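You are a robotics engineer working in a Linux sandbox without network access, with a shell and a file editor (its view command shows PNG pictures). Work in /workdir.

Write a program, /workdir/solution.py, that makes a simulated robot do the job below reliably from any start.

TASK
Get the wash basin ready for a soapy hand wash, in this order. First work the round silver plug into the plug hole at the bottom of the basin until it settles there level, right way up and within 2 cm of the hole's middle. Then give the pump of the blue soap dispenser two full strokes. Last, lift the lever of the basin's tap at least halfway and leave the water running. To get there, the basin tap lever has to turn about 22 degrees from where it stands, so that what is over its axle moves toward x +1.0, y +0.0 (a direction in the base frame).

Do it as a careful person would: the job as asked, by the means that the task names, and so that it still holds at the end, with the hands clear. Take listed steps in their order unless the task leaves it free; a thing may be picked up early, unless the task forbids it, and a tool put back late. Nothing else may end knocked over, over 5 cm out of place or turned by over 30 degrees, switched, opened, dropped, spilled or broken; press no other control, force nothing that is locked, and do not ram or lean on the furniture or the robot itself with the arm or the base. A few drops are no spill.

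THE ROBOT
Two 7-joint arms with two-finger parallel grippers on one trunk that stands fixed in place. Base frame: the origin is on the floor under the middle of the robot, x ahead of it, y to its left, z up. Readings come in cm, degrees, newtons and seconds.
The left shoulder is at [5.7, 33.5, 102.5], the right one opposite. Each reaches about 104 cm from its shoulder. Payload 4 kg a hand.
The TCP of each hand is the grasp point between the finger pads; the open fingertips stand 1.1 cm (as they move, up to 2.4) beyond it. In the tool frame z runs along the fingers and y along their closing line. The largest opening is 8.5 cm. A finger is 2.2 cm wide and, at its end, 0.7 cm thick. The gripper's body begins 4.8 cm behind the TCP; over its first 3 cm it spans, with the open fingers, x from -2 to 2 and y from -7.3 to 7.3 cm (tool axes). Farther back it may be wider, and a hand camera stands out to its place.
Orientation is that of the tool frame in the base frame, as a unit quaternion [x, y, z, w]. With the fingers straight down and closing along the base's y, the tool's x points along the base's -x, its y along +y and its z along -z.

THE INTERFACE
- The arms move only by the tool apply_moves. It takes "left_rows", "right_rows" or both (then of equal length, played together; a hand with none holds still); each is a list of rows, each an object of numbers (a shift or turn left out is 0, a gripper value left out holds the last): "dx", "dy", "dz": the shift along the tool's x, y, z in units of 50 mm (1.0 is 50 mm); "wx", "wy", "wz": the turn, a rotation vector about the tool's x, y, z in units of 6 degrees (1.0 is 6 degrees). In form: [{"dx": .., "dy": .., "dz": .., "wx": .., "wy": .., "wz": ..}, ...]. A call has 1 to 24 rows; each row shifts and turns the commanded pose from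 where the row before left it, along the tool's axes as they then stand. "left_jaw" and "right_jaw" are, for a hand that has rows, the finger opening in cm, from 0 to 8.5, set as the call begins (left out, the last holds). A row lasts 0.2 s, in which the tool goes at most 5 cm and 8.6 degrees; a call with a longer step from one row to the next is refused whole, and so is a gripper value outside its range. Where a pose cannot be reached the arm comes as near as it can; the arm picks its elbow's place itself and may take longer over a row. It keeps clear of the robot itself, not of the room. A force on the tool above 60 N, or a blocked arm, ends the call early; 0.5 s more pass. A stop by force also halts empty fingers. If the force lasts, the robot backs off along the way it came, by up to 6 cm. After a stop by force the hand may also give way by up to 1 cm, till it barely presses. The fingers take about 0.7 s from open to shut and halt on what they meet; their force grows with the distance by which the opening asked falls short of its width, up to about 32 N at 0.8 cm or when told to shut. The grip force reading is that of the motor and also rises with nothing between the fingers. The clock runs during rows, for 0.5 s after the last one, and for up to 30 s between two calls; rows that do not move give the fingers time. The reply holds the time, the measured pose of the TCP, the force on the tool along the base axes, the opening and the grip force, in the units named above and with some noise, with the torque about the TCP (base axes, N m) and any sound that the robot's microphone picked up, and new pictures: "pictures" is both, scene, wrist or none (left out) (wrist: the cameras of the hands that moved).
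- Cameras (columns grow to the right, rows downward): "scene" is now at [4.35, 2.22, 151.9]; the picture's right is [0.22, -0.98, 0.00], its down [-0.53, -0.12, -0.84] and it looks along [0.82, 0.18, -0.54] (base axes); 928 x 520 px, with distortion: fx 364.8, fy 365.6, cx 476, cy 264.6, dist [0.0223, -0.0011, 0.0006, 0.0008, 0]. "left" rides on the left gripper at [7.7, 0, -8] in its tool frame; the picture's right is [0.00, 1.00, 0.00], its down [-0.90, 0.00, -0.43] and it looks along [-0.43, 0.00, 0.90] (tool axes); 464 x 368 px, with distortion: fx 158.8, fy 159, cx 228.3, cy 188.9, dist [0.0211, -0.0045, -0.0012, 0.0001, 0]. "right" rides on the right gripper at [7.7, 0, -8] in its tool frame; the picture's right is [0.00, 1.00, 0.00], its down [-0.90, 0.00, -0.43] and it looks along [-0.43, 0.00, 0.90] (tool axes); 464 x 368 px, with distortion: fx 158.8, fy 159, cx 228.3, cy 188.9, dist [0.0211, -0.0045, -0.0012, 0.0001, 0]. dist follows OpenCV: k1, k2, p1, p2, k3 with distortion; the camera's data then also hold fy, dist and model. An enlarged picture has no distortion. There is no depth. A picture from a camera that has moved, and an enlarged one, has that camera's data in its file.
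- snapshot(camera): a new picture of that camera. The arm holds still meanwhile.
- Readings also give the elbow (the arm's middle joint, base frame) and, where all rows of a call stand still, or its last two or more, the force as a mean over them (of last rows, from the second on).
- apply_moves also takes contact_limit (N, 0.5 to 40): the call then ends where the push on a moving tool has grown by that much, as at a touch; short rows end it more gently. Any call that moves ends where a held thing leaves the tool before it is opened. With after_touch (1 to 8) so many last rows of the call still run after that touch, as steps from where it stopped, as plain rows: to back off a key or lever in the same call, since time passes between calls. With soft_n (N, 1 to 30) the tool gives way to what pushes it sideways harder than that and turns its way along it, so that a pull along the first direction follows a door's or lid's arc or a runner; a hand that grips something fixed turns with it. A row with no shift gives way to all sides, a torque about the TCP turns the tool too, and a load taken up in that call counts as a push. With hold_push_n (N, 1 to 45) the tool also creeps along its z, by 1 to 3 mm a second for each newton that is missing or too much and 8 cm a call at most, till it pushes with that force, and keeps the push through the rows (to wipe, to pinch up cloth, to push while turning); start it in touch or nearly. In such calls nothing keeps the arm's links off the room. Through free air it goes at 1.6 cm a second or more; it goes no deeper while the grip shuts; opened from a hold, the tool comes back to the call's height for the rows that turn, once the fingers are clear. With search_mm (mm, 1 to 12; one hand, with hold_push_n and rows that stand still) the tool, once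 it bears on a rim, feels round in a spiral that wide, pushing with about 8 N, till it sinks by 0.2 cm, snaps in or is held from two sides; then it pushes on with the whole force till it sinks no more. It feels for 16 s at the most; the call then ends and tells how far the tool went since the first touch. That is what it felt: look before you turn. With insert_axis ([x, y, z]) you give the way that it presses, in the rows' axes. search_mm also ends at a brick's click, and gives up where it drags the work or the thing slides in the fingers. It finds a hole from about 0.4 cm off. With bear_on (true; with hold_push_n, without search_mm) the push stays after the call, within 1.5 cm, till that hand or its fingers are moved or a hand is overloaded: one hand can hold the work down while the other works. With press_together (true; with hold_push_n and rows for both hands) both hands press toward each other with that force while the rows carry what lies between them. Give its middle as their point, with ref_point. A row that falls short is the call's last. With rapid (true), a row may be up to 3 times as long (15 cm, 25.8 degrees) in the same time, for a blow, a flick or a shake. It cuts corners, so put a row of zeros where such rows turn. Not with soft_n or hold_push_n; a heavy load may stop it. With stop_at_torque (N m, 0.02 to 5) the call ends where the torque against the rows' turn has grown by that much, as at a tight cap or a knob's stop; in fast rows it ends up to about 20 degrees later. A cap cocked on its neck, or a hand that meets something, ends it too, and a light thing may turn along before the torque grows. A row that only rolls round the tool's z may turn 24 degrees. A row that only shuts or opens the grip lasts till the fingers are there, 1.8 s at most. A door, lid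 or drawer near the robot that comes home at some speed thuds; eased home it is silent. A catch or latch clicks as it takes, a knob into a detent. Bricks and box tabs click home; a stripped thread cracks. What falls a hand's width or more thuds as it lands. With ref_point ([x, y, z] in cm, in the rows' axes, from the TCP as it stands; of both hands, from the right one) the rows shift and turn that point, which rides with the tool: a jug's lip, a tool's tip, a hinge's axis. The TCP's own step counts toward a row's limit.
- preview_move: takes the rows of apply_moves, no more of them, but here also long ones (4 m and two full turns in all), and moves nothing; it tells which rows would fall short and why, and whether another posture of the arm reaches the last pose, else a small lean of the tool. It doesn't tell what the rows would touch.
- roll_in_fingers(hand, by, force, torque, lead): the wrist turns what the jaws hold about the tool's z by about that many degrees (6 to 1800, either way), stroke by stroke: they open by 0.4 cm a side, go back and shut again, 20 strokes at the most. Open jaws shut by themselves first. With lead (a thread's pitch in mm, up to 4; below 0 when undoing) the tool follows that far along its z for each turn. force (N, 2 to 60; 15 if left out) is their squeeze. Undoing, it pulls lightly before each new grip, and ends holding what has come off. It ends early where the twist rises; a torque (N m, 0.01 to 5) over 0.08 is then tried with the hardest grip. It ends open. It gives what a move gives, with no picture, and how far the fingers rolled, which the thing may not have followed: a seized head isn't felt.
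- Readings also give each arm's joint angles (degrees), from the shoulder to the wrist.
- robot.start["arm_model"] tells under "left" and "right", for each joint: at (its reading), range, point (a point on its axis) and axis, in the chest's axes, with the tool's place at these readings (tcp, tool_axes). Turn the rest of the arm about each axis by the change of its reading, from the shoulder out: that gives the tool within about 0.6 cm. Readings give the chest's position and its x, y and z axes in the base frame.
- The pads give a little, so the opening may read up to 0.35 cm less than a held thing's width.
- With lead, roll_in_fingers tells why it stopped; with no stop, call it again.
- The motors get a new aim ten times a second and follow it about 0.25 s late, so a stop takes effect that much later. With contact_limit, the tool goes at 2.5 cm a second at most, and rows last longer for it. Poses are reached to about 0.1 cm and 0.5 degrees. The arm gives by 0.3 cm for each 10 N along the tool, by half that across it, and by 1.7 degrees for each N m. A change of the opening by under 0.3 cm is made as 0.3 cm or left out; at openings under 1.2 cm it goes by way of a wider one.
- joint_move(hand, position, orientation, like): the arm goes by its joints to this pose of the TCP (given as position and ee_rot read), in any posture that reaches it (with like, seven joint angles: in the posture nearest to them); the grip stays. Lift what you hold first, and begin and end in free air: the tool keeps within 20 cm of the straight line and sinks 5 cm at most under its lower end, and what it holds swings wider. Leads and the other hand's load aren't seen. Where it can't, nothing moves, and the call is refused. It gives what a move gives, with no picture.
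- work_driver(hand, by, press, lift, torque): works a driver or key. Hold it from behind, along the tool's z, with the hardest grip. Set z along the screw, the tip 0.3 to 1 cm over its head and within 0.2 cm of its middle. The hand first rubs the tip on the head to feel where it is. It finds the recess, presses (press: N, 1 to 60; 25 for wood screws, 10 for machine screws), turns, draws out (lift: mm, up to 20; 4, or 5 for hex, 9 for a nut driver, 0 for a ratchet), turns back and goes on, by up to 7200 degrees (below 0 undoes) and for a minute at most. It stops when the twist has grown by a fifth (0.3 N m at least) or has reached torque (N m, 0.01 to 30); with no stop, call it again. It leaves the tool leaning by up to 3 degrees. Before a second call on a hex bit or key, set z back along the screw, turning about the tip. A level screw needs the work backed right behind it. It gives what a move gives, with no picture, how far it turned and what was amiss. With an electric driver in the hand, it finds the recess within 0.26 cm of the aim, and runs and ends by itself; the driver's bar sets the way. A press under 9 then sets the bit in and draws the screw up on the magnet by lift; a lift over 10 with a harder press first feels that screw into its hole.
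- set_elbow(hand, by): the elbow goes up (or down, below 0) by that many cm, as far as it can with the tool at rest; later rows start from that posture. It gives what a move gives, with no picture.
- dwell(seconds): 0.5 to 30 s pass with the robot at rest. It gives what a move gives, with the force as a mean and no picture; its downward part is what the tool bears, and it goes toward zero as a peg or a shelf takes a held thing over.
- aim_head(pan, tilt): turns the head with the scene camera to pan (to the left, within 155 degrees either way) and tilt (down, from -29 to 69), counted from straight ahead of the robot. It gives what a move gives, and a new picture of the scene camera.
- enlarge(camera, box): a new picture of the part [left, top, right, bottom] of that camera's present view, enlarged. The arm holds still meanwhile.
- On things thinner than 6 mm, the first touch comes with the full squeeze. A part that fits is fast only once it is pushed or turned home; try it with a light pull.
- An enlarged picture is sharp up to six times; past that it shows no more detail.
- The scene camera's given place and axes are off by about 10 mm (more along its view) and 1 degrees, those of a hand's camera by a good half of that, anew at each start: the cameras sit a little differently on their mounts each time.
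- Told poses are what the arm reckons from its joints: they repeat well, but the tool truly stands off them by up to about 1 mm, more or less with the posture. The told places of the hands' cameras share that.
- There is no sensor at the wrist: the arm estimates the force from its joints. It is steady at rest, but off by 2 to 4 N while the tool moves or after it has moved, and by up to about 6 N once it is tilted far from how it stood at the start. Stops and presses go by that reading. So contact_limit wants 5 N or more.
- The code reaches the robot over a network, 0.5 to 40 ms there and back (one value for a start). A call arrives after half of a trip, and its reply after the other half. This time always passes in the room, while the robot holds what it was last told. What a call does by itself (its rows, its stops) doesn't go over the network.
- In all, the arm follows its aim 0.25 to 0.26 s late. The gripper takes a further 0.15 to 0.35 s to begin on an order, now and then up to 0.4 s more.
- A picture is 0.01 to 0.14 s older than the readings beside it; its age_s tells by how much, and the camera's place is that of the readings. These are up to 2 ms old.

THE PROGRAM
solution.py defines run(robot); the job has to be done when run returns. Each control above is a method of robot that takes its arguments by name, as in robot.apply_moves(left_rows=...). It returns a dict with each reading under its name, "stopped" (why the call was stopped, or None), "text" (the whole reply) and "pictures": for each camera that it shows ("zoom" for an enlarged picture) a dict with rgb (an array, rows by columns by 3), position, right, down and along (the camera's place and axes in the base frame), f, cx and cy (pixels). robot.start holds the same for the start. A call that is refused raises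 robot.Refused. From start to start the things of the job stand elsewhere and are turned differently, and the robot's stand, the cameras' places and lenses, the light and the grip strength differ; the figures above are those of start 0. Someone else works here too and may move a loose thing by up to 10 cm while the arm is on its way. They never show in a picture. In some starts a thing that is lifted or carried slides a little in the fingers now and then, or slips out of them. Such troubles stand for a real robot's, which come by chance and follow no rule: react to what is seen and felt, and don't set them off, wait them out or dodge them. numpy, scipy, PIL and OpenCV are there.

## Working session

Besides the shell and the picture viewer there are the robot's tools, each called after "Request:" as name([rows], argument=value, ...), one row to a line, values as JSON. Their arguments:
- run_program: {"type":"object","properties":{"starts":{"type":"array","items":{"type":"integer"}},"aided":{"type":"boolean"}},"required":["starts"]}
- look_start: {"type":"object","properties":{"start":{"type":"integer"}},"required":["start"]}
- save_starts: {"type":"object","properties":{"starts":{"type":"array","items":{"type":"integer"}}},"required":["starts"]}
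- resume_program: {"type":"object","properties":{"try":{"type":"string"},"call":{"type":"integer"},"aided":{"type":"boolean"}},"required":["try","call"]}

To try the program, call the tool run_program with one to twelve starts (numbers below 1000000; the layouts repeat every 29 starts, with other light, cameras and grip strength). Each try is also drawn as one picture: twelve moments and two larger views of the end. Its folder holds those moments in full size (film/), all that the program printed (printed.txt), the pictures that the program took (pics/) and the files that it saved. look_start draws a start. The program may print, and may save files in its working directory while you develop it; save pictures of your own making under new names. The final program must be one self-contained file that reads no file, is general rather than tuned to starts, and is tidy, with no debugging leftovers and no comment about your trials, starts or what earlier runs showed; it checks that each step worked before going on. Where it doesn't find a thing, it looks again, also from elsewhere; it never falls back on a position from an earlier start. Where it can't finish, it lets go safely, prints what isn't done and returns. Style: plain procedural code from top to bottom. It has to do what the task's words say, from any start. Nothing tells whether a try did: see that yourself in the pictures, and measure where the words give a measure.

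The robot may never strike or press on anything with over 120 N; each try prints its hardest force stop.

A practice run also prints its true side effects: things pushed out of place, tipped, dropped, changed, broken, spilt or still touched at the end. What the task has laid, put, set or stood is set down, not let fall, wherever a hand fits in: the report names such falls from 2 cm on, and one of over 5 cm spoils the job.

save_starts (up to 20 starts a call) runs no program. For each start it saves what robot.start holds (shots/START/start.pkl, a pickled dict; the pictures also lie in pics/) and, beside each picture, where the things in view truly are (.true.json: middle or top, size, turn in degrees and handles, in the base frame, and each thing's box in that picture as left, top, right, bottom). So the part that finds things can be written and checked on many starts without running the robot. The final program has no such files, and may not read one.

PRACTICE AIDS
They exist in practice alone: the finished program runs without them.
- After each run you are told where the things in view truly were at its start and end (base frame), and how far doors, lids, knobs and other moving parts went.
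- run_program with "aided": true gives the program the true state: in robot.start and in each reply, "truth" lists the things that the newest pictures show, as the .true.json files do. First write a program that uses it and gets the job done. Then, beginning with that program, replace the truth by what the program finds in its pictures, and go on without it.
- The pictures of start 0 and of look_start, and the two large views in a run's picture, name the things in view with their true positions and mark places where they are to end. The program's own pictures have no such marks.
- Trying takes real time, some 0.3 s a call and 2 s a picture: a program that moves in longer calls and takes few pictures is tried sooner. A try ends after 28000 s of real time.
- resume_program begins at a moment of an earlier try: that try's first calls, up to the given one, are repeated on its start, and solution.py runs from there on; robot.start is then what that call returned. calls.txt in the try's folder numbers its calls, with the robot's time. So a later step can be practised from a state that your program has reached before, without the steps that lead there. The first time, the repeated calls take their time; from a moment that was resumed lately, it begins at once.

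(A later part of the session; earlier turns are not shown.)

View /workdir/pics/sheet0.png

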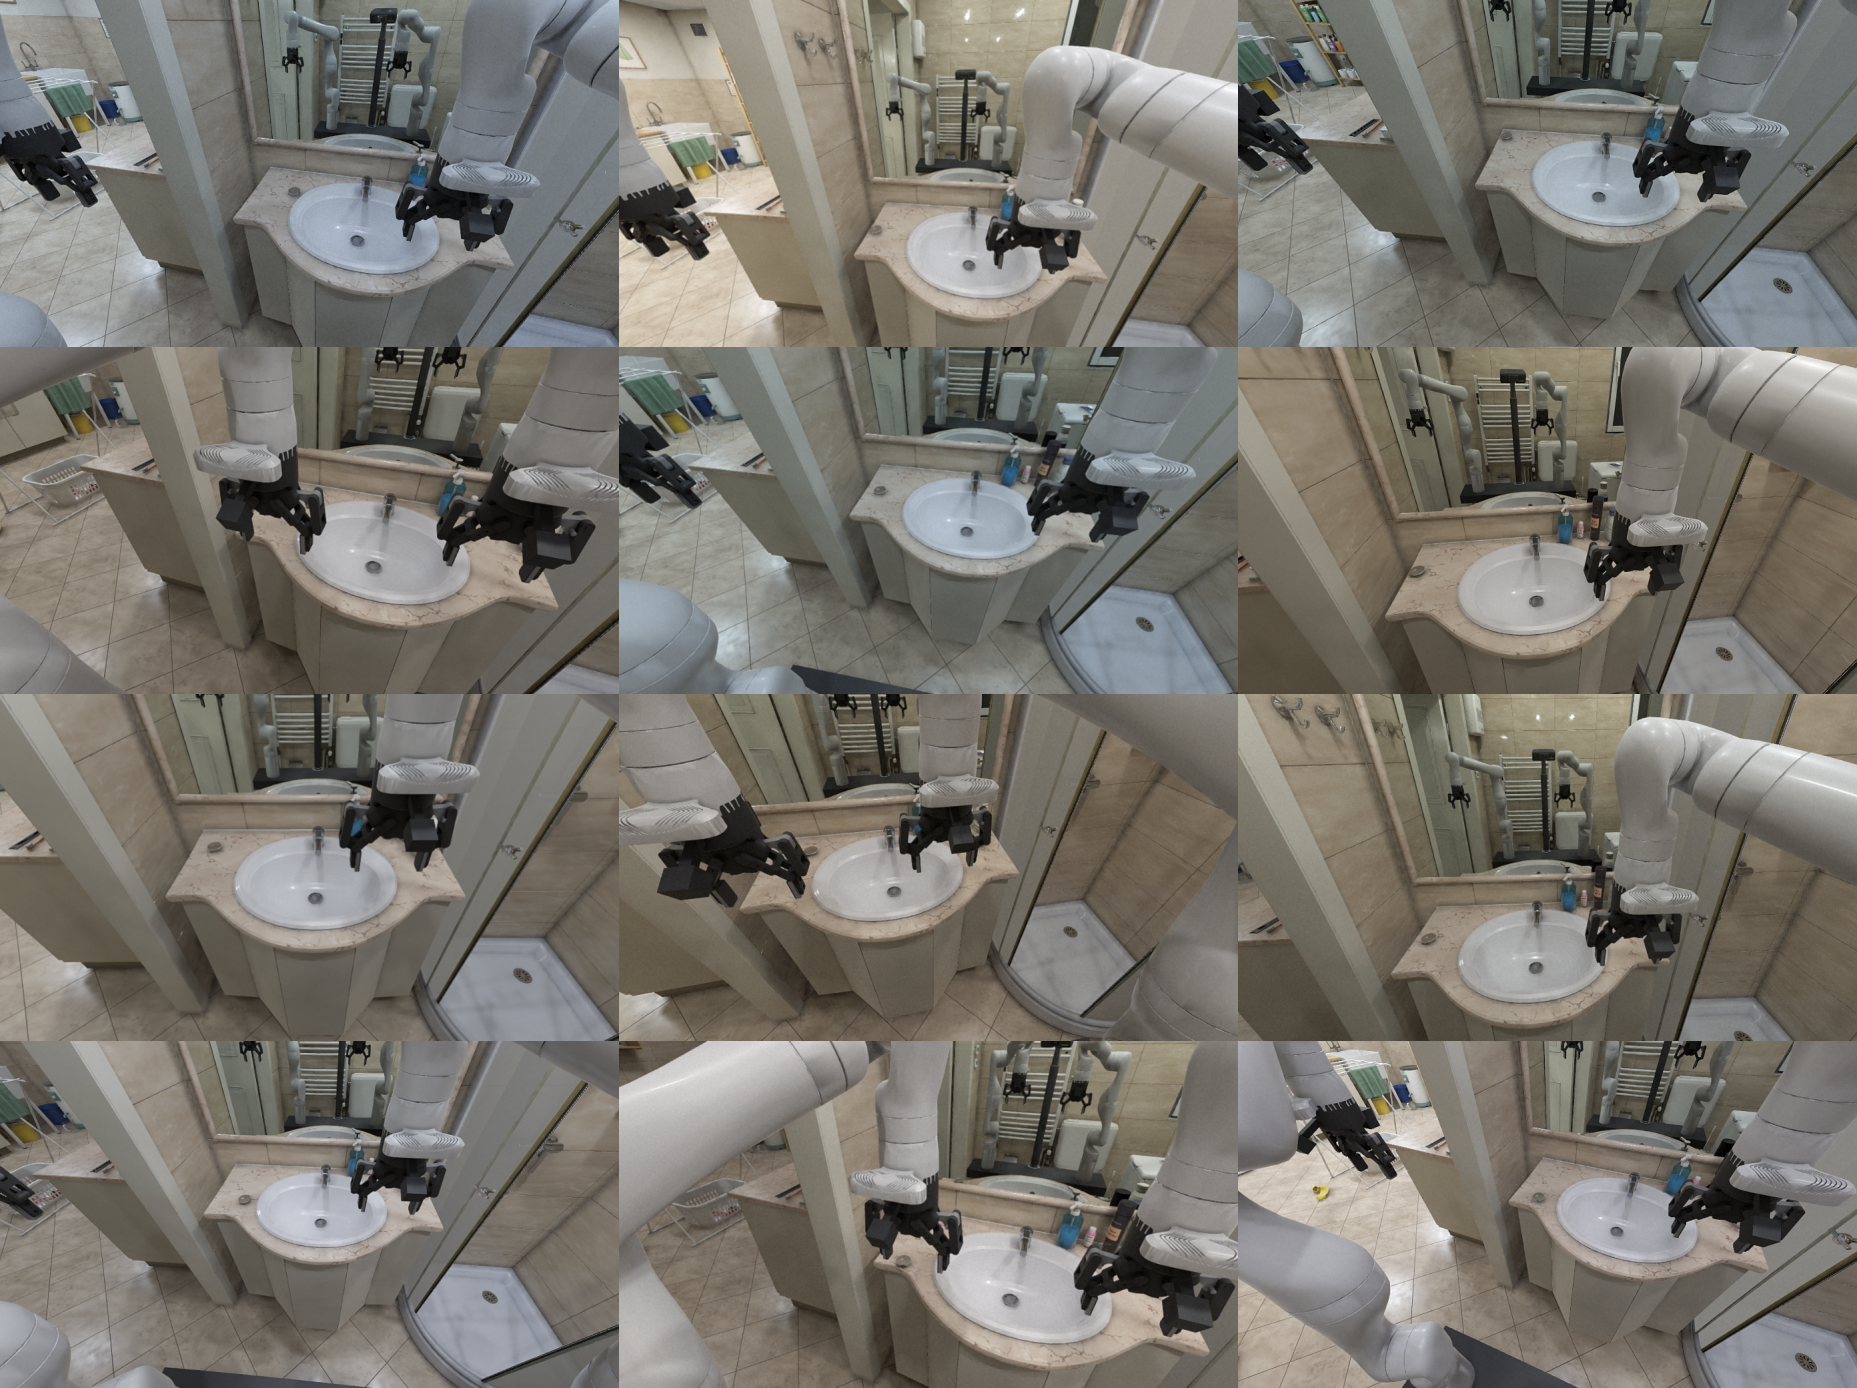

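View /workdir/pics/sheet1.png

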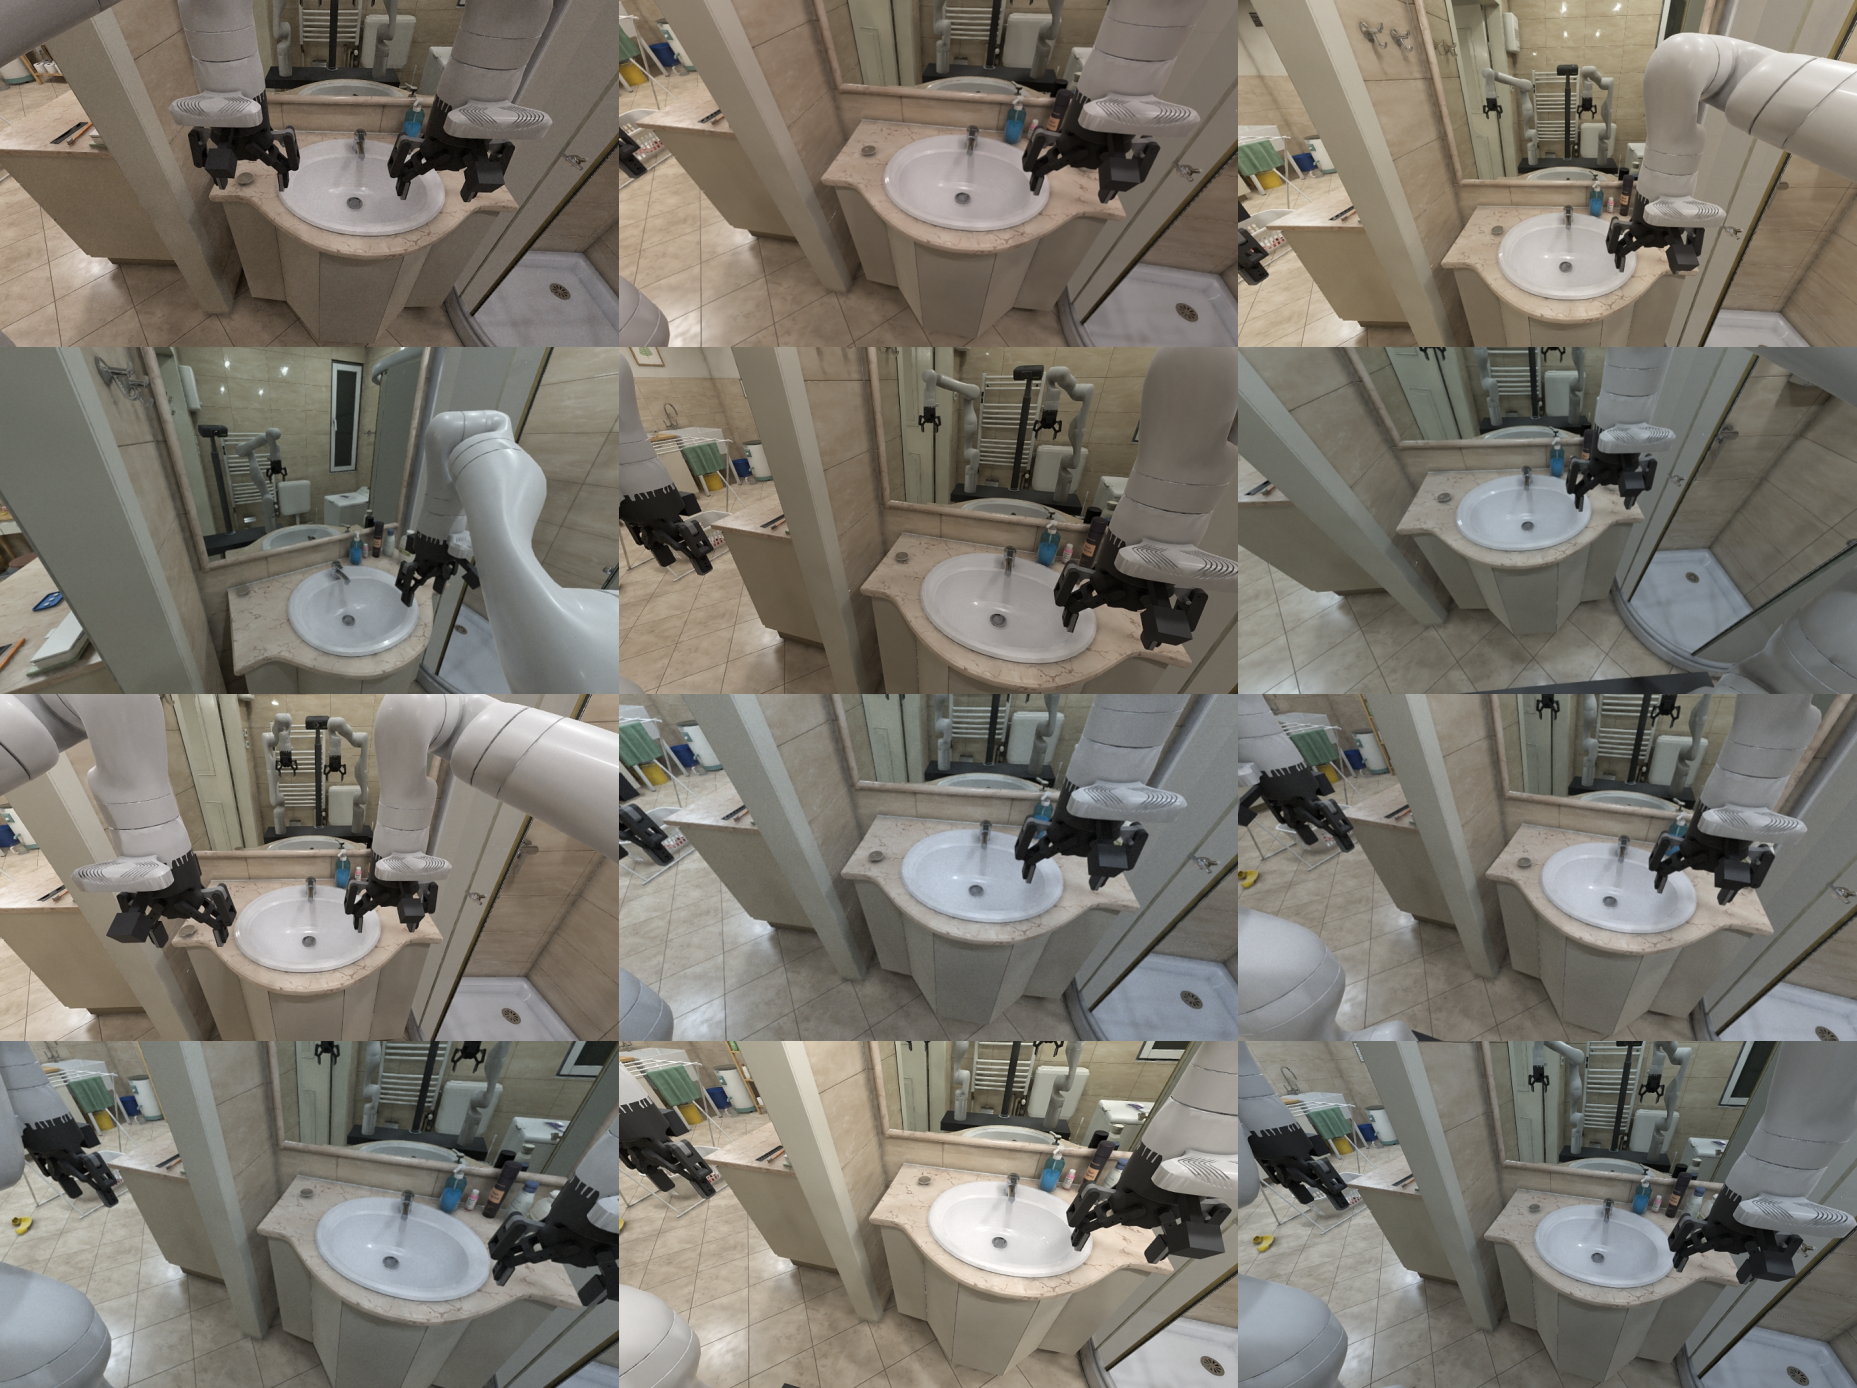

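View /workdir/shots/24/pics/000_scene.png

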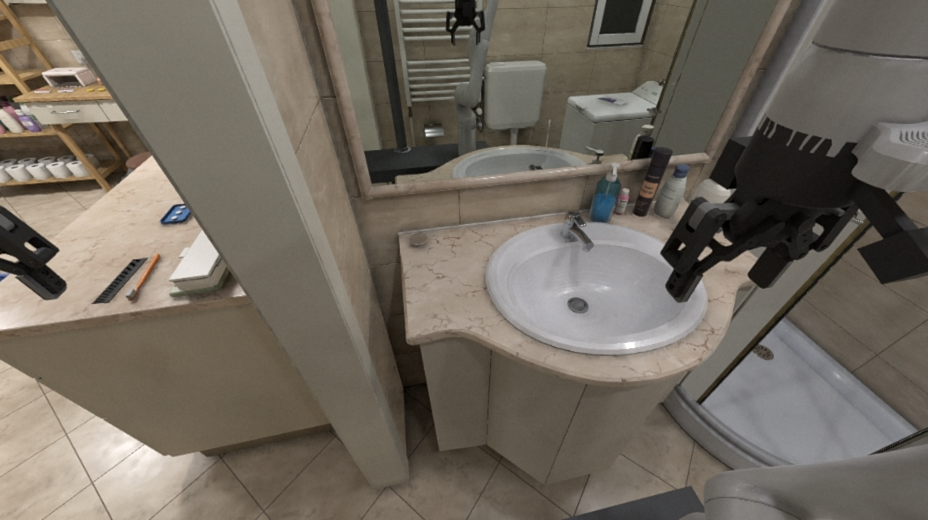

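```bash
mkdir -p /workdir/dev; cd /workdir; cat > dev/geo.py <<'EOF'
import numpy as np, cv2, json, pickle
def load(path):
    c=json.load(open(path.replace('.png','.json')))
    c={k:(np.array(v) if isinstance(v,list) else v) for k,v in c.items()}
    c['rgb']=cv2.imread(path)[:,:,::-1].copy()
    return c
def K(p):
    return np.array([[p['f'],0,p['cx']],[0,p.get('fy',p['f']),p['cy']],[0,0,1.]])
def Rm(p): return np.array([p['right'],p['down'],p['along']],float)
def proj(p,X):
    X=np.asarray(X,float); q=(X-p['position'])@Rm(p).T
    x=q[...,0]/q[...,2]; y=q[...,1]/q[...,2]
    k1,k2,p1,p2,k3=p.get('dist',np.zeros(5)) if p.get('dist') is not None else np.zeros(5)
    r2=x*x+y*y; g=1+k1*r2+k2*r2**2+k3*r2**3
    xd=x*g+2*p1*x*y+p2*(r2+2*x*x); yd=y*g+p1*(r2+2*y*y)+2*p2*x*y
    uv=np.stack([p['f']*xd+p['cx'],p.get('fy',p['f'])*yd+p['cy']],-1)
    uv[(q[...,2]<=0)|(r2>5)]=-1e4
    return uv
def ray(p,uv):
    uv=np.asarray(uv,float).reshape(-1,1,2)
    n=cv2.undistortPoints(uv,K(p),np.asarray(p.get('dist',np.zeros(5)),float)).reshape(-1,2)
    d=np.c_[n,np.ones(len(n))]@Rm(p)
    return d/np.linalg.norm(d,axis=1,keepdims=True)
def hit(p,uv,axis,val):
    d=ray(p,uv); t=(val-p['position'][axis])/d[:,axis]
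    return p['position']+d*t[:,None]
def top(p,z,x0,x1,y0,y1,s):
    xs=np.arange(x1,x0,-s); ys=np.arange(y1,y0,-s)
    X,Y=np.meshgrid(xs,ys,indexing='ij')
    uv=proj(p,np.stack([X,Y,np.full_like(X,z)],-1)).astype(np.float32)
    return cv2.remap(p['rgb'],uv[...,0],uv[...,1],cv2.INTER_CUBIC)
def tri(ps,uvs):
    A=np.zeros((3,3));b=np.zeros(3)
    for p,uv in zip(ps,uvs):
        d=ray(p,uv)[0];M=np.eye(3)-np.outer(d,d);A+=M;b+=M@p['position']
    return np.linalg.solve(A,b)
def truth(s):
    T={}
    for c in ['scene','right','left']:
        for t in json.load(open(f'/workdir/shots/{s}/pics/000_{c}.true.json'))['things']:
            T.setdefault(t['name'],t)
    return T
EOF
cat > dev/t1.py <<'EOF'
import sys; sys.path.insert(0,'/workdir/dev')
from geo import *
out=[]
for s,cam,z in [(21,'scene',88),(24,'scene',88),(0,'left',0),(21,'scene',0)]:
    p=load(f'/workdir/shots/{s}/pics/000_{cam}.png'); pv=truth(s)['basin tap lever']['pivot']
    im=top(p,z,pv[0]-70,pv[0]+30,pv[1]-80,pv[1]+80,0.18).copy()
    for x in range(-70,30,10):
        r=int((30-x)/0.18); cv2.line(im,(0,r),(12,r),(255,255,0)); cv2.putText(im,str(x),(14,r+4),0,0.4,(255,255,0))
    for y in range(-80,80,10):
        c=int((80-y)/0.18); cv2.line(im,(c,0),(c,12),(255,255,0)); cv2.putText(im,str(y),(c-8,24),0,0.4,(255,255,0))
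        for x in range(-70,30,10): cv2.circle(im,(c,int((30-x)/0.18)),1,(255,0,0),-1)
    out.append(im[:555,:888])
cv2.imwrite('/workdir/pics/top.png',np.vstack([np.hstack(out[:2]),np.hstack(out[2:])])[:,:,::-1])
EOF
python3 dev/t1.py
```

```text
(no output)
```

View /workdir/pics/top.png

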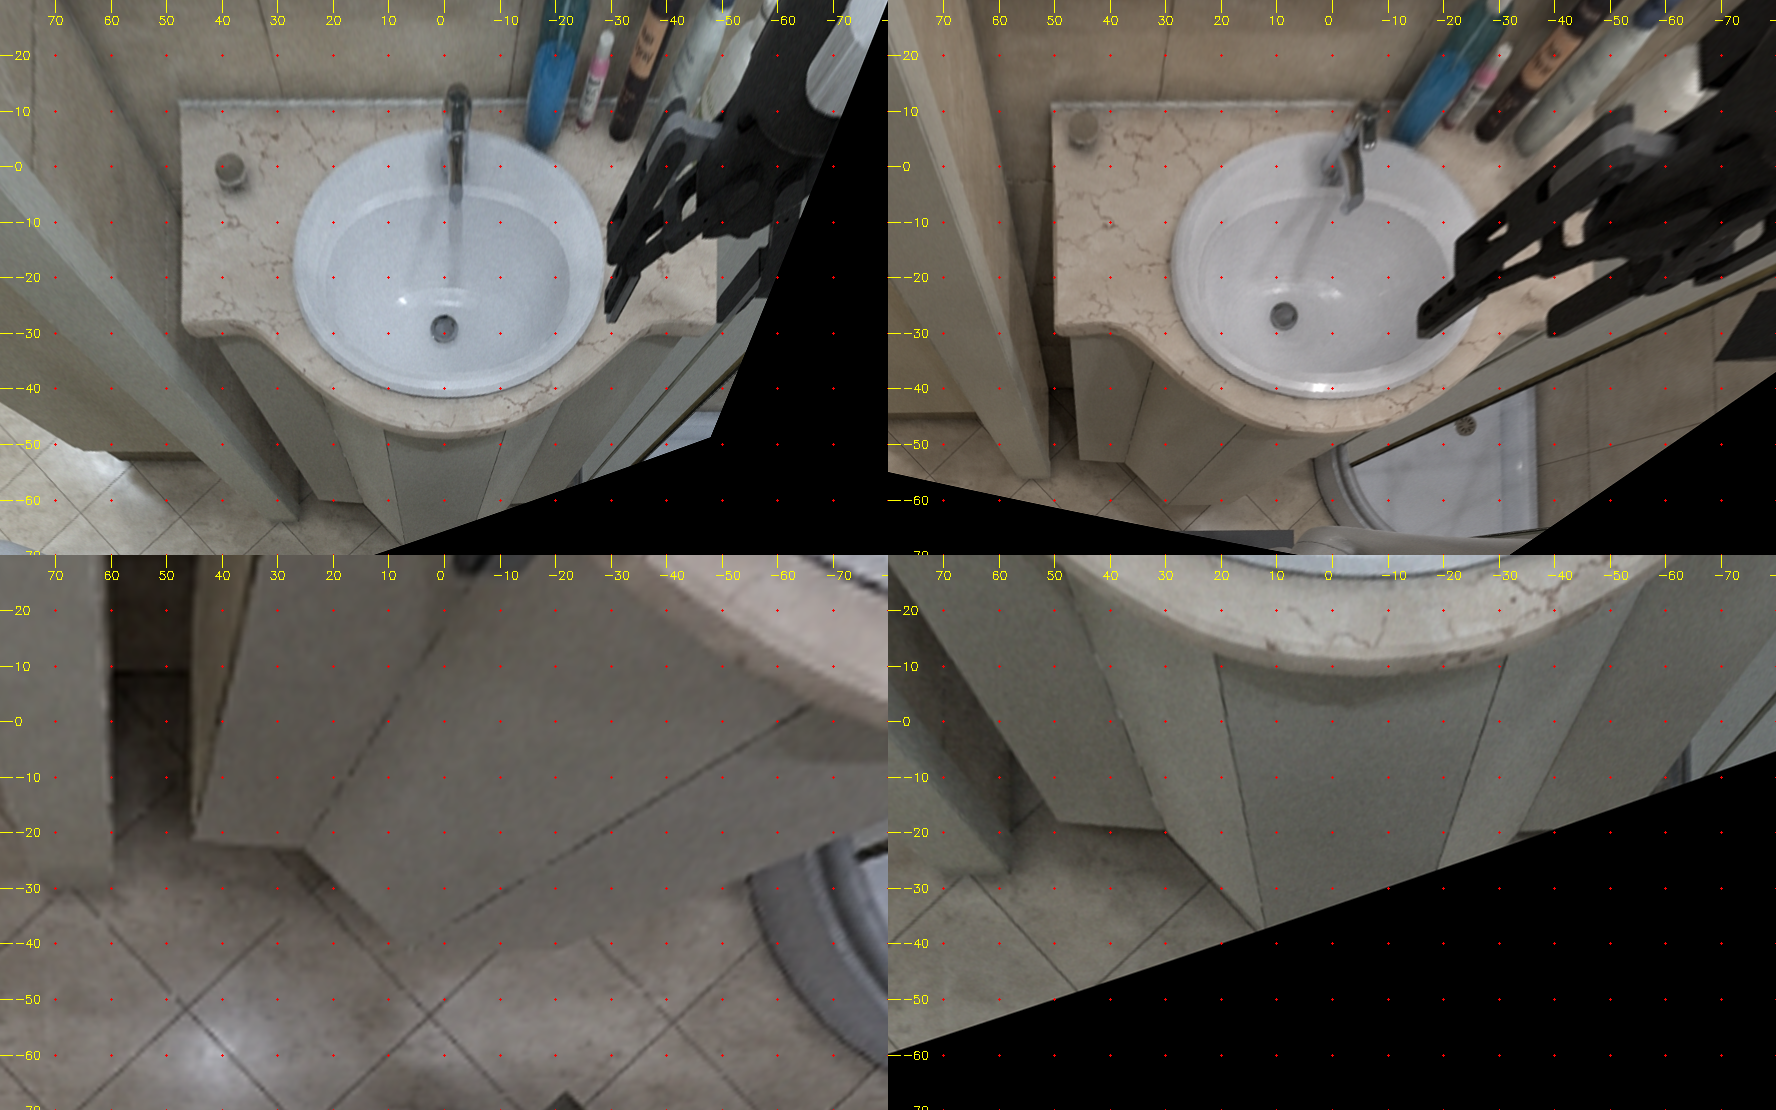

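```bash
cd /workdir; cat > dev/lib.py <<'EOF'
import numpy as np, cv2
from scipy.spatial.transform import Rotation as Rot

DOWN = np.array([[-1., 0, 0], [0, 1, 0], [0, 0, -1]])
state = {}

def tool(tilt=0., yaw=0., roll=0.):
    """fingers lean forward by tilt, heading yaw, rolled about own z"""
    return Rot.from_euler('z', yaw, degrees=True).as_matrix() @ Rot.from_euler('y', -tilt, degrees=True).as_matrix() @ DOWN @ Rot.from_euler('z', roll, degrees=True).as_matrix()

def note(r):
    state.update({k: v for k, v in r.items() if k != 'pictures'})
    return r

def pose(h):
    return np.array(state[h + '_position'], float), Rot.from_quat(state[h + '_ee_rot']).as_matrix()

def rows_to(p, R, p1, R1, step=4.0, turn=7.0):
    rv = Rot.from_matrix(R.T @ R1).as_rotvec()
    n = max(1, int(np.ceil(max(np.linalg.norm(p1 - p) / step, np.degrees(np.linalg.norm(rv)) / turn))))
    rows = []
    for i in range(n):
        d = (R @ Rot.from_rotvec(rv * i / n).as_matrix()).T @ (p1 - p) / n / 5
        w = np.degrees(rv) / n / 6
        rows.append(dict(zip(('dx', 'dy', 'dz', 'wx', 'wy', 'wz'), map(float, (*d, *w)))))
    return rows

def move(robot, h, p1, R1=None, jaw=None, step=4.0, **kw):
    p, R = pose(h)
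    R1 = R if R1 is None else R1
    p1 = np.array(p1, float)
    rows = rows_to(p, R, p1, R1, step)
    for i in range(0, len(rows), 24):
        a = {h + '_rows': rows[i:i + 24]}
        if jaw is not None: a[h + '_jaw'] = jaw
        r = note(robot.apply_moves(**a, **kw))
        if r['stopped']: break
    q, Q = pose(h)
    print(h, 'move', p1.round(2), 'err', (q - p1).round(2), round(np.degrees(Rot.from_matrix(Q.T @ R1).magnitude()), 2), 'F', r[h + '_ft_force'], 'gap', r[h+'_finger_gap'], 'elbow', r[h + '_elbow'], r[h+'_joint angles'], r['stopped'])
    return r

def project(p, X):
    q = (np.asarray(X, float) - p['position']) @ np.array([p['right'], p['down'], p['along']]).T
    return np.array([p['f'] * q[0] / q[2] + p['cx'], p.get('fy', p['f']) * q[1] / q[2] + p['cy']])

def zoom(robot, cam, pic, X, r):
    u, v = project(pic, X)
    h = pic['f'] * r / np.linalg.norm(np.array(X) - pic['position'])
    H, W = pic['rgb'].shape[:2]
    box = [int(max(0, u - h)), int(max(0, v - h)), int(min(W, u + h)), int(min(H, v + h))]
    z = robot.enlarge(camera=cam, box=box)
    print('zoom', cam, box, {k: (v if k != 'rgb' else v.shape) for k, v in z['pictures']['zoom'].items()})
    return z['pictures']['zoom']
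EOF
cat > dev/e1.py <<'EOF'
def run(robot):
    note(robot.start)
    print(robot.start['truth'])
    T = {t['name']: t for t in robot.start['truth']} if isinstance(robot.start['truth'], list) else None
    r = move(robot, 'right', [35, -35, 122], DOWN)
    print(r['text'])
    r = note(robot.aim_head(pan=0, tilt=38))
    print(r['text'])
    pic = r['pictures']['scene']
    for X, rr in [([86.3, 30.1, 89], 8), ([77.3, .5, 75], 8), ([90, -.5, 94], 10), ([98.9, -21.1, 99], 14)]:
        zoom(robot, 'scene', pic, X, rr)
    move(robot, 'left', [35, 30, 122], DOWN)
    r = move(robot, 'left', [78, 30, 102], tool(20), pictures='both')
    zoom(robot, 'left', r['pictures']['left'], [86.3, 30.1, 89], 6)
    r = move(robot, 'left', [76, 30, 94], tool(50), pictures='both')
    zoom(robot, 'left', r['pictures']['left'], [86.3, 30.1, 89], 6)
    move(robot, 'left', [70, 30, 105], tool(20))
    r = move(robot, 'left', [70, 0, 100], tool(20), pictures='both')
    r = move(robot, 'left', [73, 0.5, 84], tool(20), pictures='both')
    zoom(robot, 'left', r['pictures']['left'], [77.3, .5, 75], 6)
    r = move(robot, 'left', [70, 0, 100], tool(20))
    r = move(robot, 'left', [80, 12, 102], tool(55, -50), pictures='both')
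    zoom(robot, 'left', r['pictures']['left'], [90, -.5, 94], 10)
    move(robot, 'left', [50, 30, 115], tool(20))
    r = move(robot, 'right', [85, -21, 112], tool(60), pictures='both')
    zoom(robot, 'right', r['pictures']['right'], [98.9, -21.1, 104], 8)
    r = move(robot, 'right', [80, -13, 102], tool(55, 50), pictures='both')
    zoom(robot, 'right', r['pictures']['right'], [90, -.5, 94], 10)
EOF
cat dev/lib.py dev/e1.py > solution.py
```

```text
(no output)
```

Request:
run_program(starts=[0], aided=true)

```text
start 0: the program ran to its end; ended at 35 s after 23 calls; force stops 0; side effects: none; picture: runs/004_start0/film.png
truly, at the start (base frame, cm): basin plug middle [86.3, 30.1, 89.0], turned 100.0 degrees; soap dispenser pump middle [98.9, -21.1, 105.7], slid to -0.0 (shut 0.0, open 1.4); basin tap lever middle [91.6, -0.5, 95.7], turned to -0.0 degrees (shut 0.0, open 28.0)
truly, at the end (base frame, cm): basin plug middle [86.3, 30.1, 89.0], turned 100.0 degrees; soap dispenser pump middle [98.9, -21.1, 105.7], slid to -0.0 (shut 0.0, open 1.4); basin tap lever middle [91.6, -0.5, 95.7], turned to -0.0 degrees (shut 0.0, open 28.0); soap dispenser middle [99.8, -21.6, 95.6], turned -120.0 degrees; mini rose water bottle cap middle [101.5, -29.2, 95.7], turned -110.0 degrees; mini rose water bottle middle [101.5, -29.2, 92.0], turned -110.0 degrees; hair spray can cap middle [100.0, -35.9, 107.0], turned -135.0 degrees; hair spray can middle [100.0, -35.9, 97.9], turned -135.0 degrees; shower gel flip cap middle [87.4, -45.4, 106.8], turned to -0.0 degrees (shut 0.0, open 130.0); shower gel bottle middle [87.4, -45.4, 97.0], turned -168.0 degrees; shampoo flip cap middle [97.8, -42.6, 103.8], turned to -0.0 degrees (shut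 0.0, open 130.0); shampoo bottle middle [97.8, -42.6, 95.5], turned -160.0 degrees; shower wall-side door middle [81.0, -58.7, 101.7], turned to 31.0 degrees (shut 0.0, open 36.0)
truly, parts that move: soap dispenser pump slides from 0 (shut) to 14 (open) mm: -0 at the start, -0 to -0 on the way, -0 at the end; basin tap lever turns from 0 (shut) to 28 (open) degrees: -0 at the start, -0 to -0 on the way, -0 at the end; shower gel flip cap turns from 0 (shut) to 130 (open) degrees: -0 at the start, -0 to -0 on the way, -0 at the end; shampoo flip cap turns from 0 (shut) to 130 (open) degrees: -0 at the start, -0 to -0 on the way, -0 at the end; shower wall-side door turns from 0 (shut) to 36 (open) degrees: 31 at the start, 31 to 31 on the way, 31 at the end
74, 464, 3)}
left move [ 70.  30. 105.] err [-0.03  0.03 -0.01] 0.04 F [0.5, -0.8, -2.5] gap 8.51 elbow [32.29, 14.61, 129.69] [-147.3, -48.8, -101.4, 64.1, -58.5, 81.5, -149.5] None
left move [ 70.   0. 100.] err [-0.04  4.47  0.66] 0.63 F [1.4, 0.1, -1.9] gap 8.51 elbow [31.58, 2.09, 115.12] [-131.0, -71.7, -67.2, 50.1, -91.3, 98.9, -175.1] None
left move [73.   0.5 84. ] err [-2.07  2.48 11.09] 0.63 F [0.9, -0.1, -2.7] gap 8.51 elbow [30.6, 0.81, 114.01] [-128.9, -73.2, -77.5, 52.4, -85.1, 89.9, -175.4] None
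zoom left [182, 123, 246, 187] {'position': array([60.78,  2.99, 99.76]), 'right': array([0.0093, 1.    , 0.0046]), 'down': array([ 0.7008, -0.0099,  0.7133]), 'along': array([ 0.7133, -0.0034, -0.7009]), 'f': 932.4, 'cx': 315.8, 'cy': 384.6, 'age_s': 0.047, 'rgb': (374, 464, 3)}
left move [ 70.   0. 100.] err [ 0.79  2.92 -4.77] 0.62 F [0.8, 0.2, -2.4] gap 8.51 elbow [30.68, 0.79, 113.59] [-128.9, -73.8, -75.7, 52.4, -86.7, 91.0, -175.5] None
left move [ 80.  12. 102.] err [ 0.   -0.16 -0.02] 0.37 F [0.7, -0.8, -2.2] gap 8.51 elbow [39.2, 12.0, 117.51] [-149.5, -68.2, -93.1, 68.9, -123.6, 92.2, -94.8] None
zoom left [169, 122, 285, 237] {'position': array([ 72.94,  20.33, 100.04]), 'right': array([ 0.7688,  0.6395, -0.0018]), 'down': array([ 0.1063, -0.1251,  0.9864]), 'along': array([ 0.6306, -0.7586, -0.1641]), 'f': 518.5, 'cx': 236.1, 'cy': 216.9, 'age_s': 0.046, 'rgb': (374, 464, 3)}
left move [ 50.  30. 115.] err [-0.02  0.01 -0.08] 0.51 F [2.2, -0.1, -0.3] gap 8.51 elbow [21.71, 7.0, 131.7] [-122.7, -45.3, -58.8, 87.3, -58.4, 101.0, -131.4] None
right move [ 85. -21. 112.] err [-0.02 -0.08 -0.02] 0.28 F [-0.5, -0.9, 0.2] gap 8.51 elbow [32.19, -37.19, 135.1] [167.3, -39.7, 136.6, 75.4, 83.7, 31.9, 111.3] None
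zoom right [177, 116, 277, 217] {'position': array([ 74.22, -21.03, 109.31]), 'right': array([-2.e-03,  1.e+00,  7.e-04]), 'down': array([ 7.610e-02, -5.000e-04,  9.971e-01]), 'along': array([ 0.9971,  0.002 , -0.0761]), 'f': 590.9, 'cx': 236.7, 'cy': 269.2, 'age_s': 0.025, 'rgb': (374, 464, 3)}
right move [ 80. -13. 102.] err [ 0.69 -1.01  1.34] 6.7 F [-3.3, -1.9, 0.3] gap 8.51 elbow [42.09, -53.3, 110.21] [149.3, -80.3, 73.1, 75.5, 88.2, 53.1, 175.5] None
zoom right [190, 113, 303, 226] {'position': array([ 72.69, -21.47, 101.57]), 'right': array([-0.6859,  0.7277,  0.0024]), 'down': array([0.1148, 0.1049, 0.9879]), 'along': array([ 0.7186,  0.6778, -0.1555]), 'f': 528.5, 'cx': 171.9, 'cy': 250.4, 'age_s': 0.023, 'rgb': (374, 464, 3)}
```

```bash
cd /workdir/runs/004_start0; ls . pics film; cat calls.txt; cut -c1-600 printed.txt
```

```text
.:
calls.txt
film
film.png
pics
printed.txt
solution.py

film:
00_0s.png
01_5s.png
02_10s.png
03_14s.png
04_17s.png
05_22s.png
06_22s.png
07_23s.png
08_26s.png
09_33s.png
10_35s.png
11_35s.png

pics:
000_left.json
000_left.png
000_right.json
000_right.png
000_scene.json
000_scene.png
002_scene.json
002_scene.png
003_zoom.json
003_zoom.png
004_zoom.json
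004_zoom.png
005_zoom.json
005_zoom.png
006_zoom.json
006_zoom.png
009_left.json
009_left.png
009_scene.json
009_scene.png
010_zoom.json
010_zoom.png
011_left.json
011_left.png
011_scene.json
011_scene.png
012_zoom.json
012_zoom.png
014_left.json
014_left.png
014_scene.json
014_scene.png
015_left.json
015_left.png
015_scene.json
015_scene.png
016_zoom.json
016_zoom.png
018_left.json
018_left.png
018_scene.json
018_scene.png
019_zoom.json
019_zoom.png
021_right.json
021_right.png
021_scene.json
021_scene.png
022_zoom.json
022_zoom.png
023_right.json
023_right.png
023_scene.json
023_scene.png
024_zoom.json
024_zoom.png
1 3.6 s apply_moves
2 4.8 s aim_head
3 4.9 s enlarge
4 4.9 s enlarge
5 5.0 s enlarge
6 5.1 s enlarge
7 10.3 s apply_moves
8 14.2 s apply_moves
9 14.3 s enlarge
10 16.9 s apply_moves
11 17.0 s enlarge
12 18.9 s apply_moves
13 21.9 s apply_moves
14 22.8 s apply_moves
15 22.9 s enlarge
16 23.6 s apply_moves
17 26.0 s apply_moves
18 26.1 s enlarge
19 28.6 s apply_moves
20 32.9 s apply_moves
21 33.0 s enlarge
22 35.3 s apply_moves
23 35.4 s enlarge
[{'name': 'basin plug', 'centre': [86.3, 30.1, 89.0], 'size': [5.4, 5.4, 2.0], 'yaw': 100.0, 'tilt': 0, 'foot_top_z': [88.0, 90.0]}, {'name': 'soap dispenser pump', 'centre': [98.9, -21.1, 105.7], 'handles': [[99.8, -21.6, 106.3]], 'moves': 'slides', 'axis': [0.0, 0.0, -1.0], 'now': -0.0, 'shut_open': [0.0, 1.4]}, {'name': 'basin tap lever', 'centre': [91.6, -0.5, 95.7], 'handles': [[87.8, -0.5, 96.4]], 'moves': 'turns', 'axis': [0.0, 1.0, 0.0], 'pivot': [93.5, -0.5, 94.9], 'now': -0.0, 'shut_open': [0.0, 28.0]}]
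right move [ 35. -35. 122.] err [0.04 0.01 0.01] 0.11 F [-0.8, 1.1, 0.8] gap 8.51 elbow [4.99, -38.19, 144.18] [69.6, -7.9, 63.0, 77.5, 7.3, 106.0, 175.2] None
t: 3.6
left_position: [31.14, 57.33, 122.41]
left_ee_rot: [0.0, 1.0, 0.0, 0.0]
left_ft_force: [-0.2, -0.7, -0.5]
left_wrist_torque: [-0.06, -0.02, -0.06]
left_finger_gap: 8.51
left_grasp_force: 0.0
left_joint angles: [-29.1, 6.4, 18.3, 67.0, -2.1, 106.9, -133.3]
left_elbow: [10.0, 35.89, 144.31]
right_position: [35.04, -34.99, 122.01]
right_ee_rot: [0.0, 1.0, 0.001, 0.0]
right_ft_force: [-0.8, 1.1, 0.8]
right_wrist_torque: [-0.19, -0.03, 0.17]
right_finger_gap: 8.51
right_grasp_force: 0.1
right_joint angles: [69.6, -7.9, 63.0, 77.5, 7.3, 106.0, 175.2]
right_elbow: [4.99, -38.19, 144.18]
right joints allow a turn about the tool's z of: [350.0, -30.0]
chest position: [-0.01, -0.01, 102.49]
chest axes: [[1.0, 0.0, 0.0], [0.0, 1.0, 0.0], [0.0, 0.0, 1.0]]
head pan, tilt: [12.6, 32.7]
t: 4.8
left_position: [31.14, 57.33, 122.41]
left_ee_rot: [0.0, 1.0, 0.0, 0.0]
left_ft_force: [-0.2, -0.6, -0.6]
left_wrist_torque: [-0.06, -0.01, -0.08]
left_finger_gap: 8.51
left_grasp_force: 0.1
left_joint angles: [-29.1, 6.4, 18.3, 67.0, -2.1, 106.9, -133.4]
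left_elbow: [10.0, 35.89, 144.31]
right_position: [35.04, -34.99, 122.0]
right_ee_rot: [0.0, 1.0, 0.0, 0.0]
right_ft_force: [-0.9, 1.2, 0.5]
right_wrist_torque: [-0.19, -0.04, 0.16]
right_finger_gap: 8.51
right_grasp_force: 0.0
right_joint angles: [69.5, -7.9, 62.9, 77.6, 7.3, 105.9, 175.2]
right_elbow: [4.99, -38.19, 144.18]
chest position: [-0.01, -0.01, 102.49]
chest axes: [[1.0, 0.0, 0.0], [0.0, 1.0, 0.0], [0.0, 0.0, 1.0]]
head pan, tilt: [0.0, 37.9]
zoom scene [342, 232, 396, 286] {'position': array([4.24e+00, 1.00e-02, 1.51e+02]), 'right': array([ 4.e-04, -1.e+00,  0.e+00]), 'down': array([-6.140e-01, -2.000e-04, -7.893e-01]), 'along': array([ 7.893e-01,  3.000e-04, -6.140e-01]), 'f': 3509.1, 'cx': 1491.3, 'cy': 312.8, 'age_s': 0.024, 'rgb': (518, 928, 3)}
zoom scene [446, 289, 502, 345] {'position': array([4.24e+00, 1.00e-02, 1.51e+02]), 'right': array([ 4.e-04, -1.e+00,  0.e+00]), 'down': array([-6.140e-01, -2.000e-04, -7.893e-01]), 'along': array([ 7.893e-01,  3.000e-04, -6.140e-01]), 'f': 3392.0, 'cx': 482.7, 'cy': -226.6, 'age_s': 0.041, 'rgb': (518, 928, 3)}
zoom scene [442, 201, 513, 272] {'position': array([4.24e+00, 1.00e-02, 1.51e+02]), 'right': array([ 3.e-04, -1.e+00,  0.e+00]), 'down': array([-6.140e-01, -2.000e-04, -7.893e-01]), 'along': array([ 7.893e-01,  3.000e-04, -6.140e-01]), 'f': 2671.0, 'cx': 452.9, 'cy': 464.4, 'age_s': 0.035, 'rgb': (518, 928, 3)}
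zoom scene [501, 159, 594, 252] {'position': array([4.23e+00, 1.00e-02, 1.51e+02]), 'right': array([ 3.e-04, -1.e+00,  0.e+00]), 'down': array([-6.140e-01, -2.000e-04, -7.893e-01]), 'along': array([ 7.893e-01,  3.000e-04, -6.140e-01]), 'f': 2041.1, 'cx': 65.0, 'cy': 588.5, 'age_s': 0.028, 'rgb': (518, 928, 3)}
left move [ 35.  30. 122.] err [ 0.01  0.02 -0.01] 0.11 F [1.3, 0.2, 0.0] gap 8.51 elbow [4.91, 27.79, 144.21] [-89.7, -6.2, -82.6, 74.5, -6.3, 106.2, -174.7] None
left move [ 78.  30. 102.] err [-0.03 -0.07  0.12] 0.26 F [0.3, -0.1, 0.1] gap 8.51 elbow [37.91, 20.0, 126.68] [-160.3, -54.1, -117.5, 44.5, -53.1, 80.1, -160.8] None
zoom left [192, 153, 266, 227] {'position': array([ 67.87,  29.82, 106.84]), 'right': array([-0.0033,  1.    ,  0.002 ]), 'down': array([0.7023, 0.0008, 0.7119]), 'along': array([ 0.7119,  0.0038, -0.7023]), 'f': 804.0, 'cx': 228.2, 'cy': 181.3, 'age_s': 0.029, 'rgb': (374, 464, 3)}
left move [76. 30. 94.] err [ 0.01  0.07 -0.05] 0.37 F [-0.3, 1.0, -4.0] gap 8.51 elbow [31.31, 12.8, 129.42] [-144.1, -49.5, -120.4, 99.2, -109.1, 35.4, -95.6] None
zoom left [185, 156, 273, 243] {'position': array([64.91, 30.07, 92.99]), 'right': array([ 0.0059,  1.    , -0.0044]), 'down': array([0.2515, 0.0027, 0.9678]), 'along': array([ 0.9678, -0.0068, -0.2514]), 'f': 683.7, 'cx': 228.9, 'cy': 141.3, 'age_s': 0.052, 'rgb': (374, 464, 3)}
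left move [ 70.  30. 105.] err [-0.03  0.03 -0.01] 0.04 F [0.5, -0.8, -2.5] gap 8.51 elbow [32.29, 14.61, 129.69] [-147.3, -48.8, -101.4, 64.1, -58.5, 81.5, -149.5] None
left move [ 70.   0. 100.] err [-0.04  4.47  0.66] 0.63 F [1.4, 0.1, -1.9] gap 8.51 elbow [31.58, 2.09, 115.12] [-131.0, -71.7, -67.2, 50.1, -91.3, 98.9, -175.1] None
left move [73.   0.5 84. ] err [-2.07  2.48 11.09] 0.63 F [0.9, -0.1, -2.7] gap 8.51 elbow [30.6, 0.81, 114.01] [-128.9, -73.2, -77.5, 52.4, -85.1, 89.9, -175.4] None
zoom left [182, 123, 246, 187] {'position': array([60.78,  2.99, 99.76]), 'right': array([0.0093, 1.    , 0.0046]), 'down': array([ 0.7008, -0.0099,  0.7133]), 'along': array([ 0.7133, -0.0034, -0.7009]), 'f': 932.4, 'cx': 315.8, 'cy': 384.6, 'age_s': 0.047, 'rgb': (374, 464, 3)}
left move [ 70.   0. 100.] err [ 0.79  2.92 -4.77] 0.62 F [0.8, 0.2, -2.4] gap 8.51 elbow [30.68, 0.79, 113.59] [-128.9, -73.8, -75.7, 52.4, -86.7, 91.0, -175.5] None
left move [ 80.  12. 102.] err [ 0.   -0.16 -0.02] 0.37 F [0.7, -0.8, -2.2] gap 8.51 elbow [39.2, 12.0, 117.51] [-149.5, -68.2, -93.1, 68.9, -123.6, 92.2, -94.8] None
zoom left [169, 122, 285, 237] {'position': array([ 72.94,  20.33, 100.04]), 'right': array([ 0.7688,  0.6395, -0.0018]), 'down': array([ 0.1063, -0.1251,  0.9864]), 'along': array([ 0.6306, -0.7586, -0.1641]), 'f': 518.5, 'cx': 236.1, 'cy': 216.9, 'age_s': 0.046, 'rgb': (374, 464, 3)}
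left move [ 50.  30. 115.] err [-0.02  0.01 -0.08] 0.51 F [2.2, -0.1, -0.3] gap 8.51 elbow [21.71, 7.0, 131.7] [-122.7, -45.3, -58.8, 87.3, -58.4, 101.0, -131.4] None
right move [ 85. -21. 112.] err [-0.02 -0.08 -0.02] 0.28 F [-0.5, -0.9, 0.2] gap 8.51 elbow [32.19, -37.19, 135.1] [167.3, -39.7, 136.6, 75.4, 83.7, 31.9, 111.3] None
zoom right [177, 116, 277, 217] {'position': array([ 74.22, -21.03, 109.31]), 'right': array([-2.e-03,  1.e+00,  7.e-04]), 'down': array([ 7.610e-02, -5.000e-04,  9.971e-01]), 'along': array([ 0.9971,  0.002 , -0.0761]), 'f': 590.9, 'cx': 236.7, 'cy': 269.2, 'age_s': 0.025, 'rgb': (374, 464, 3)}
right move [ 80. -13. 102.] err [ 0.69 -1.01  1.34] 6.7 F [-3.3, -1.9, 0.3] gap 8.51 elbow [42.09, -53.3, 110.21] [149.3, -80.3, 73.1, 75.5, 88.2, 53.1, 175.5] None
zoom right [190, 113, 303, 226] {'position': array([ 72.69, -21.47, 101.57]), 'right': array([-0.6859,  0.7277,  0.0024]), 'down': array([0.1148, 0.1049, 0.9879]), 'along': array([ 0.7186,  0.6778, -0.1555]), 'f': 528.5, 'cx': 171.9, 'cy': 250.4, 'age_s': 0.023, 'rgb': (374, 464, 3)}
```

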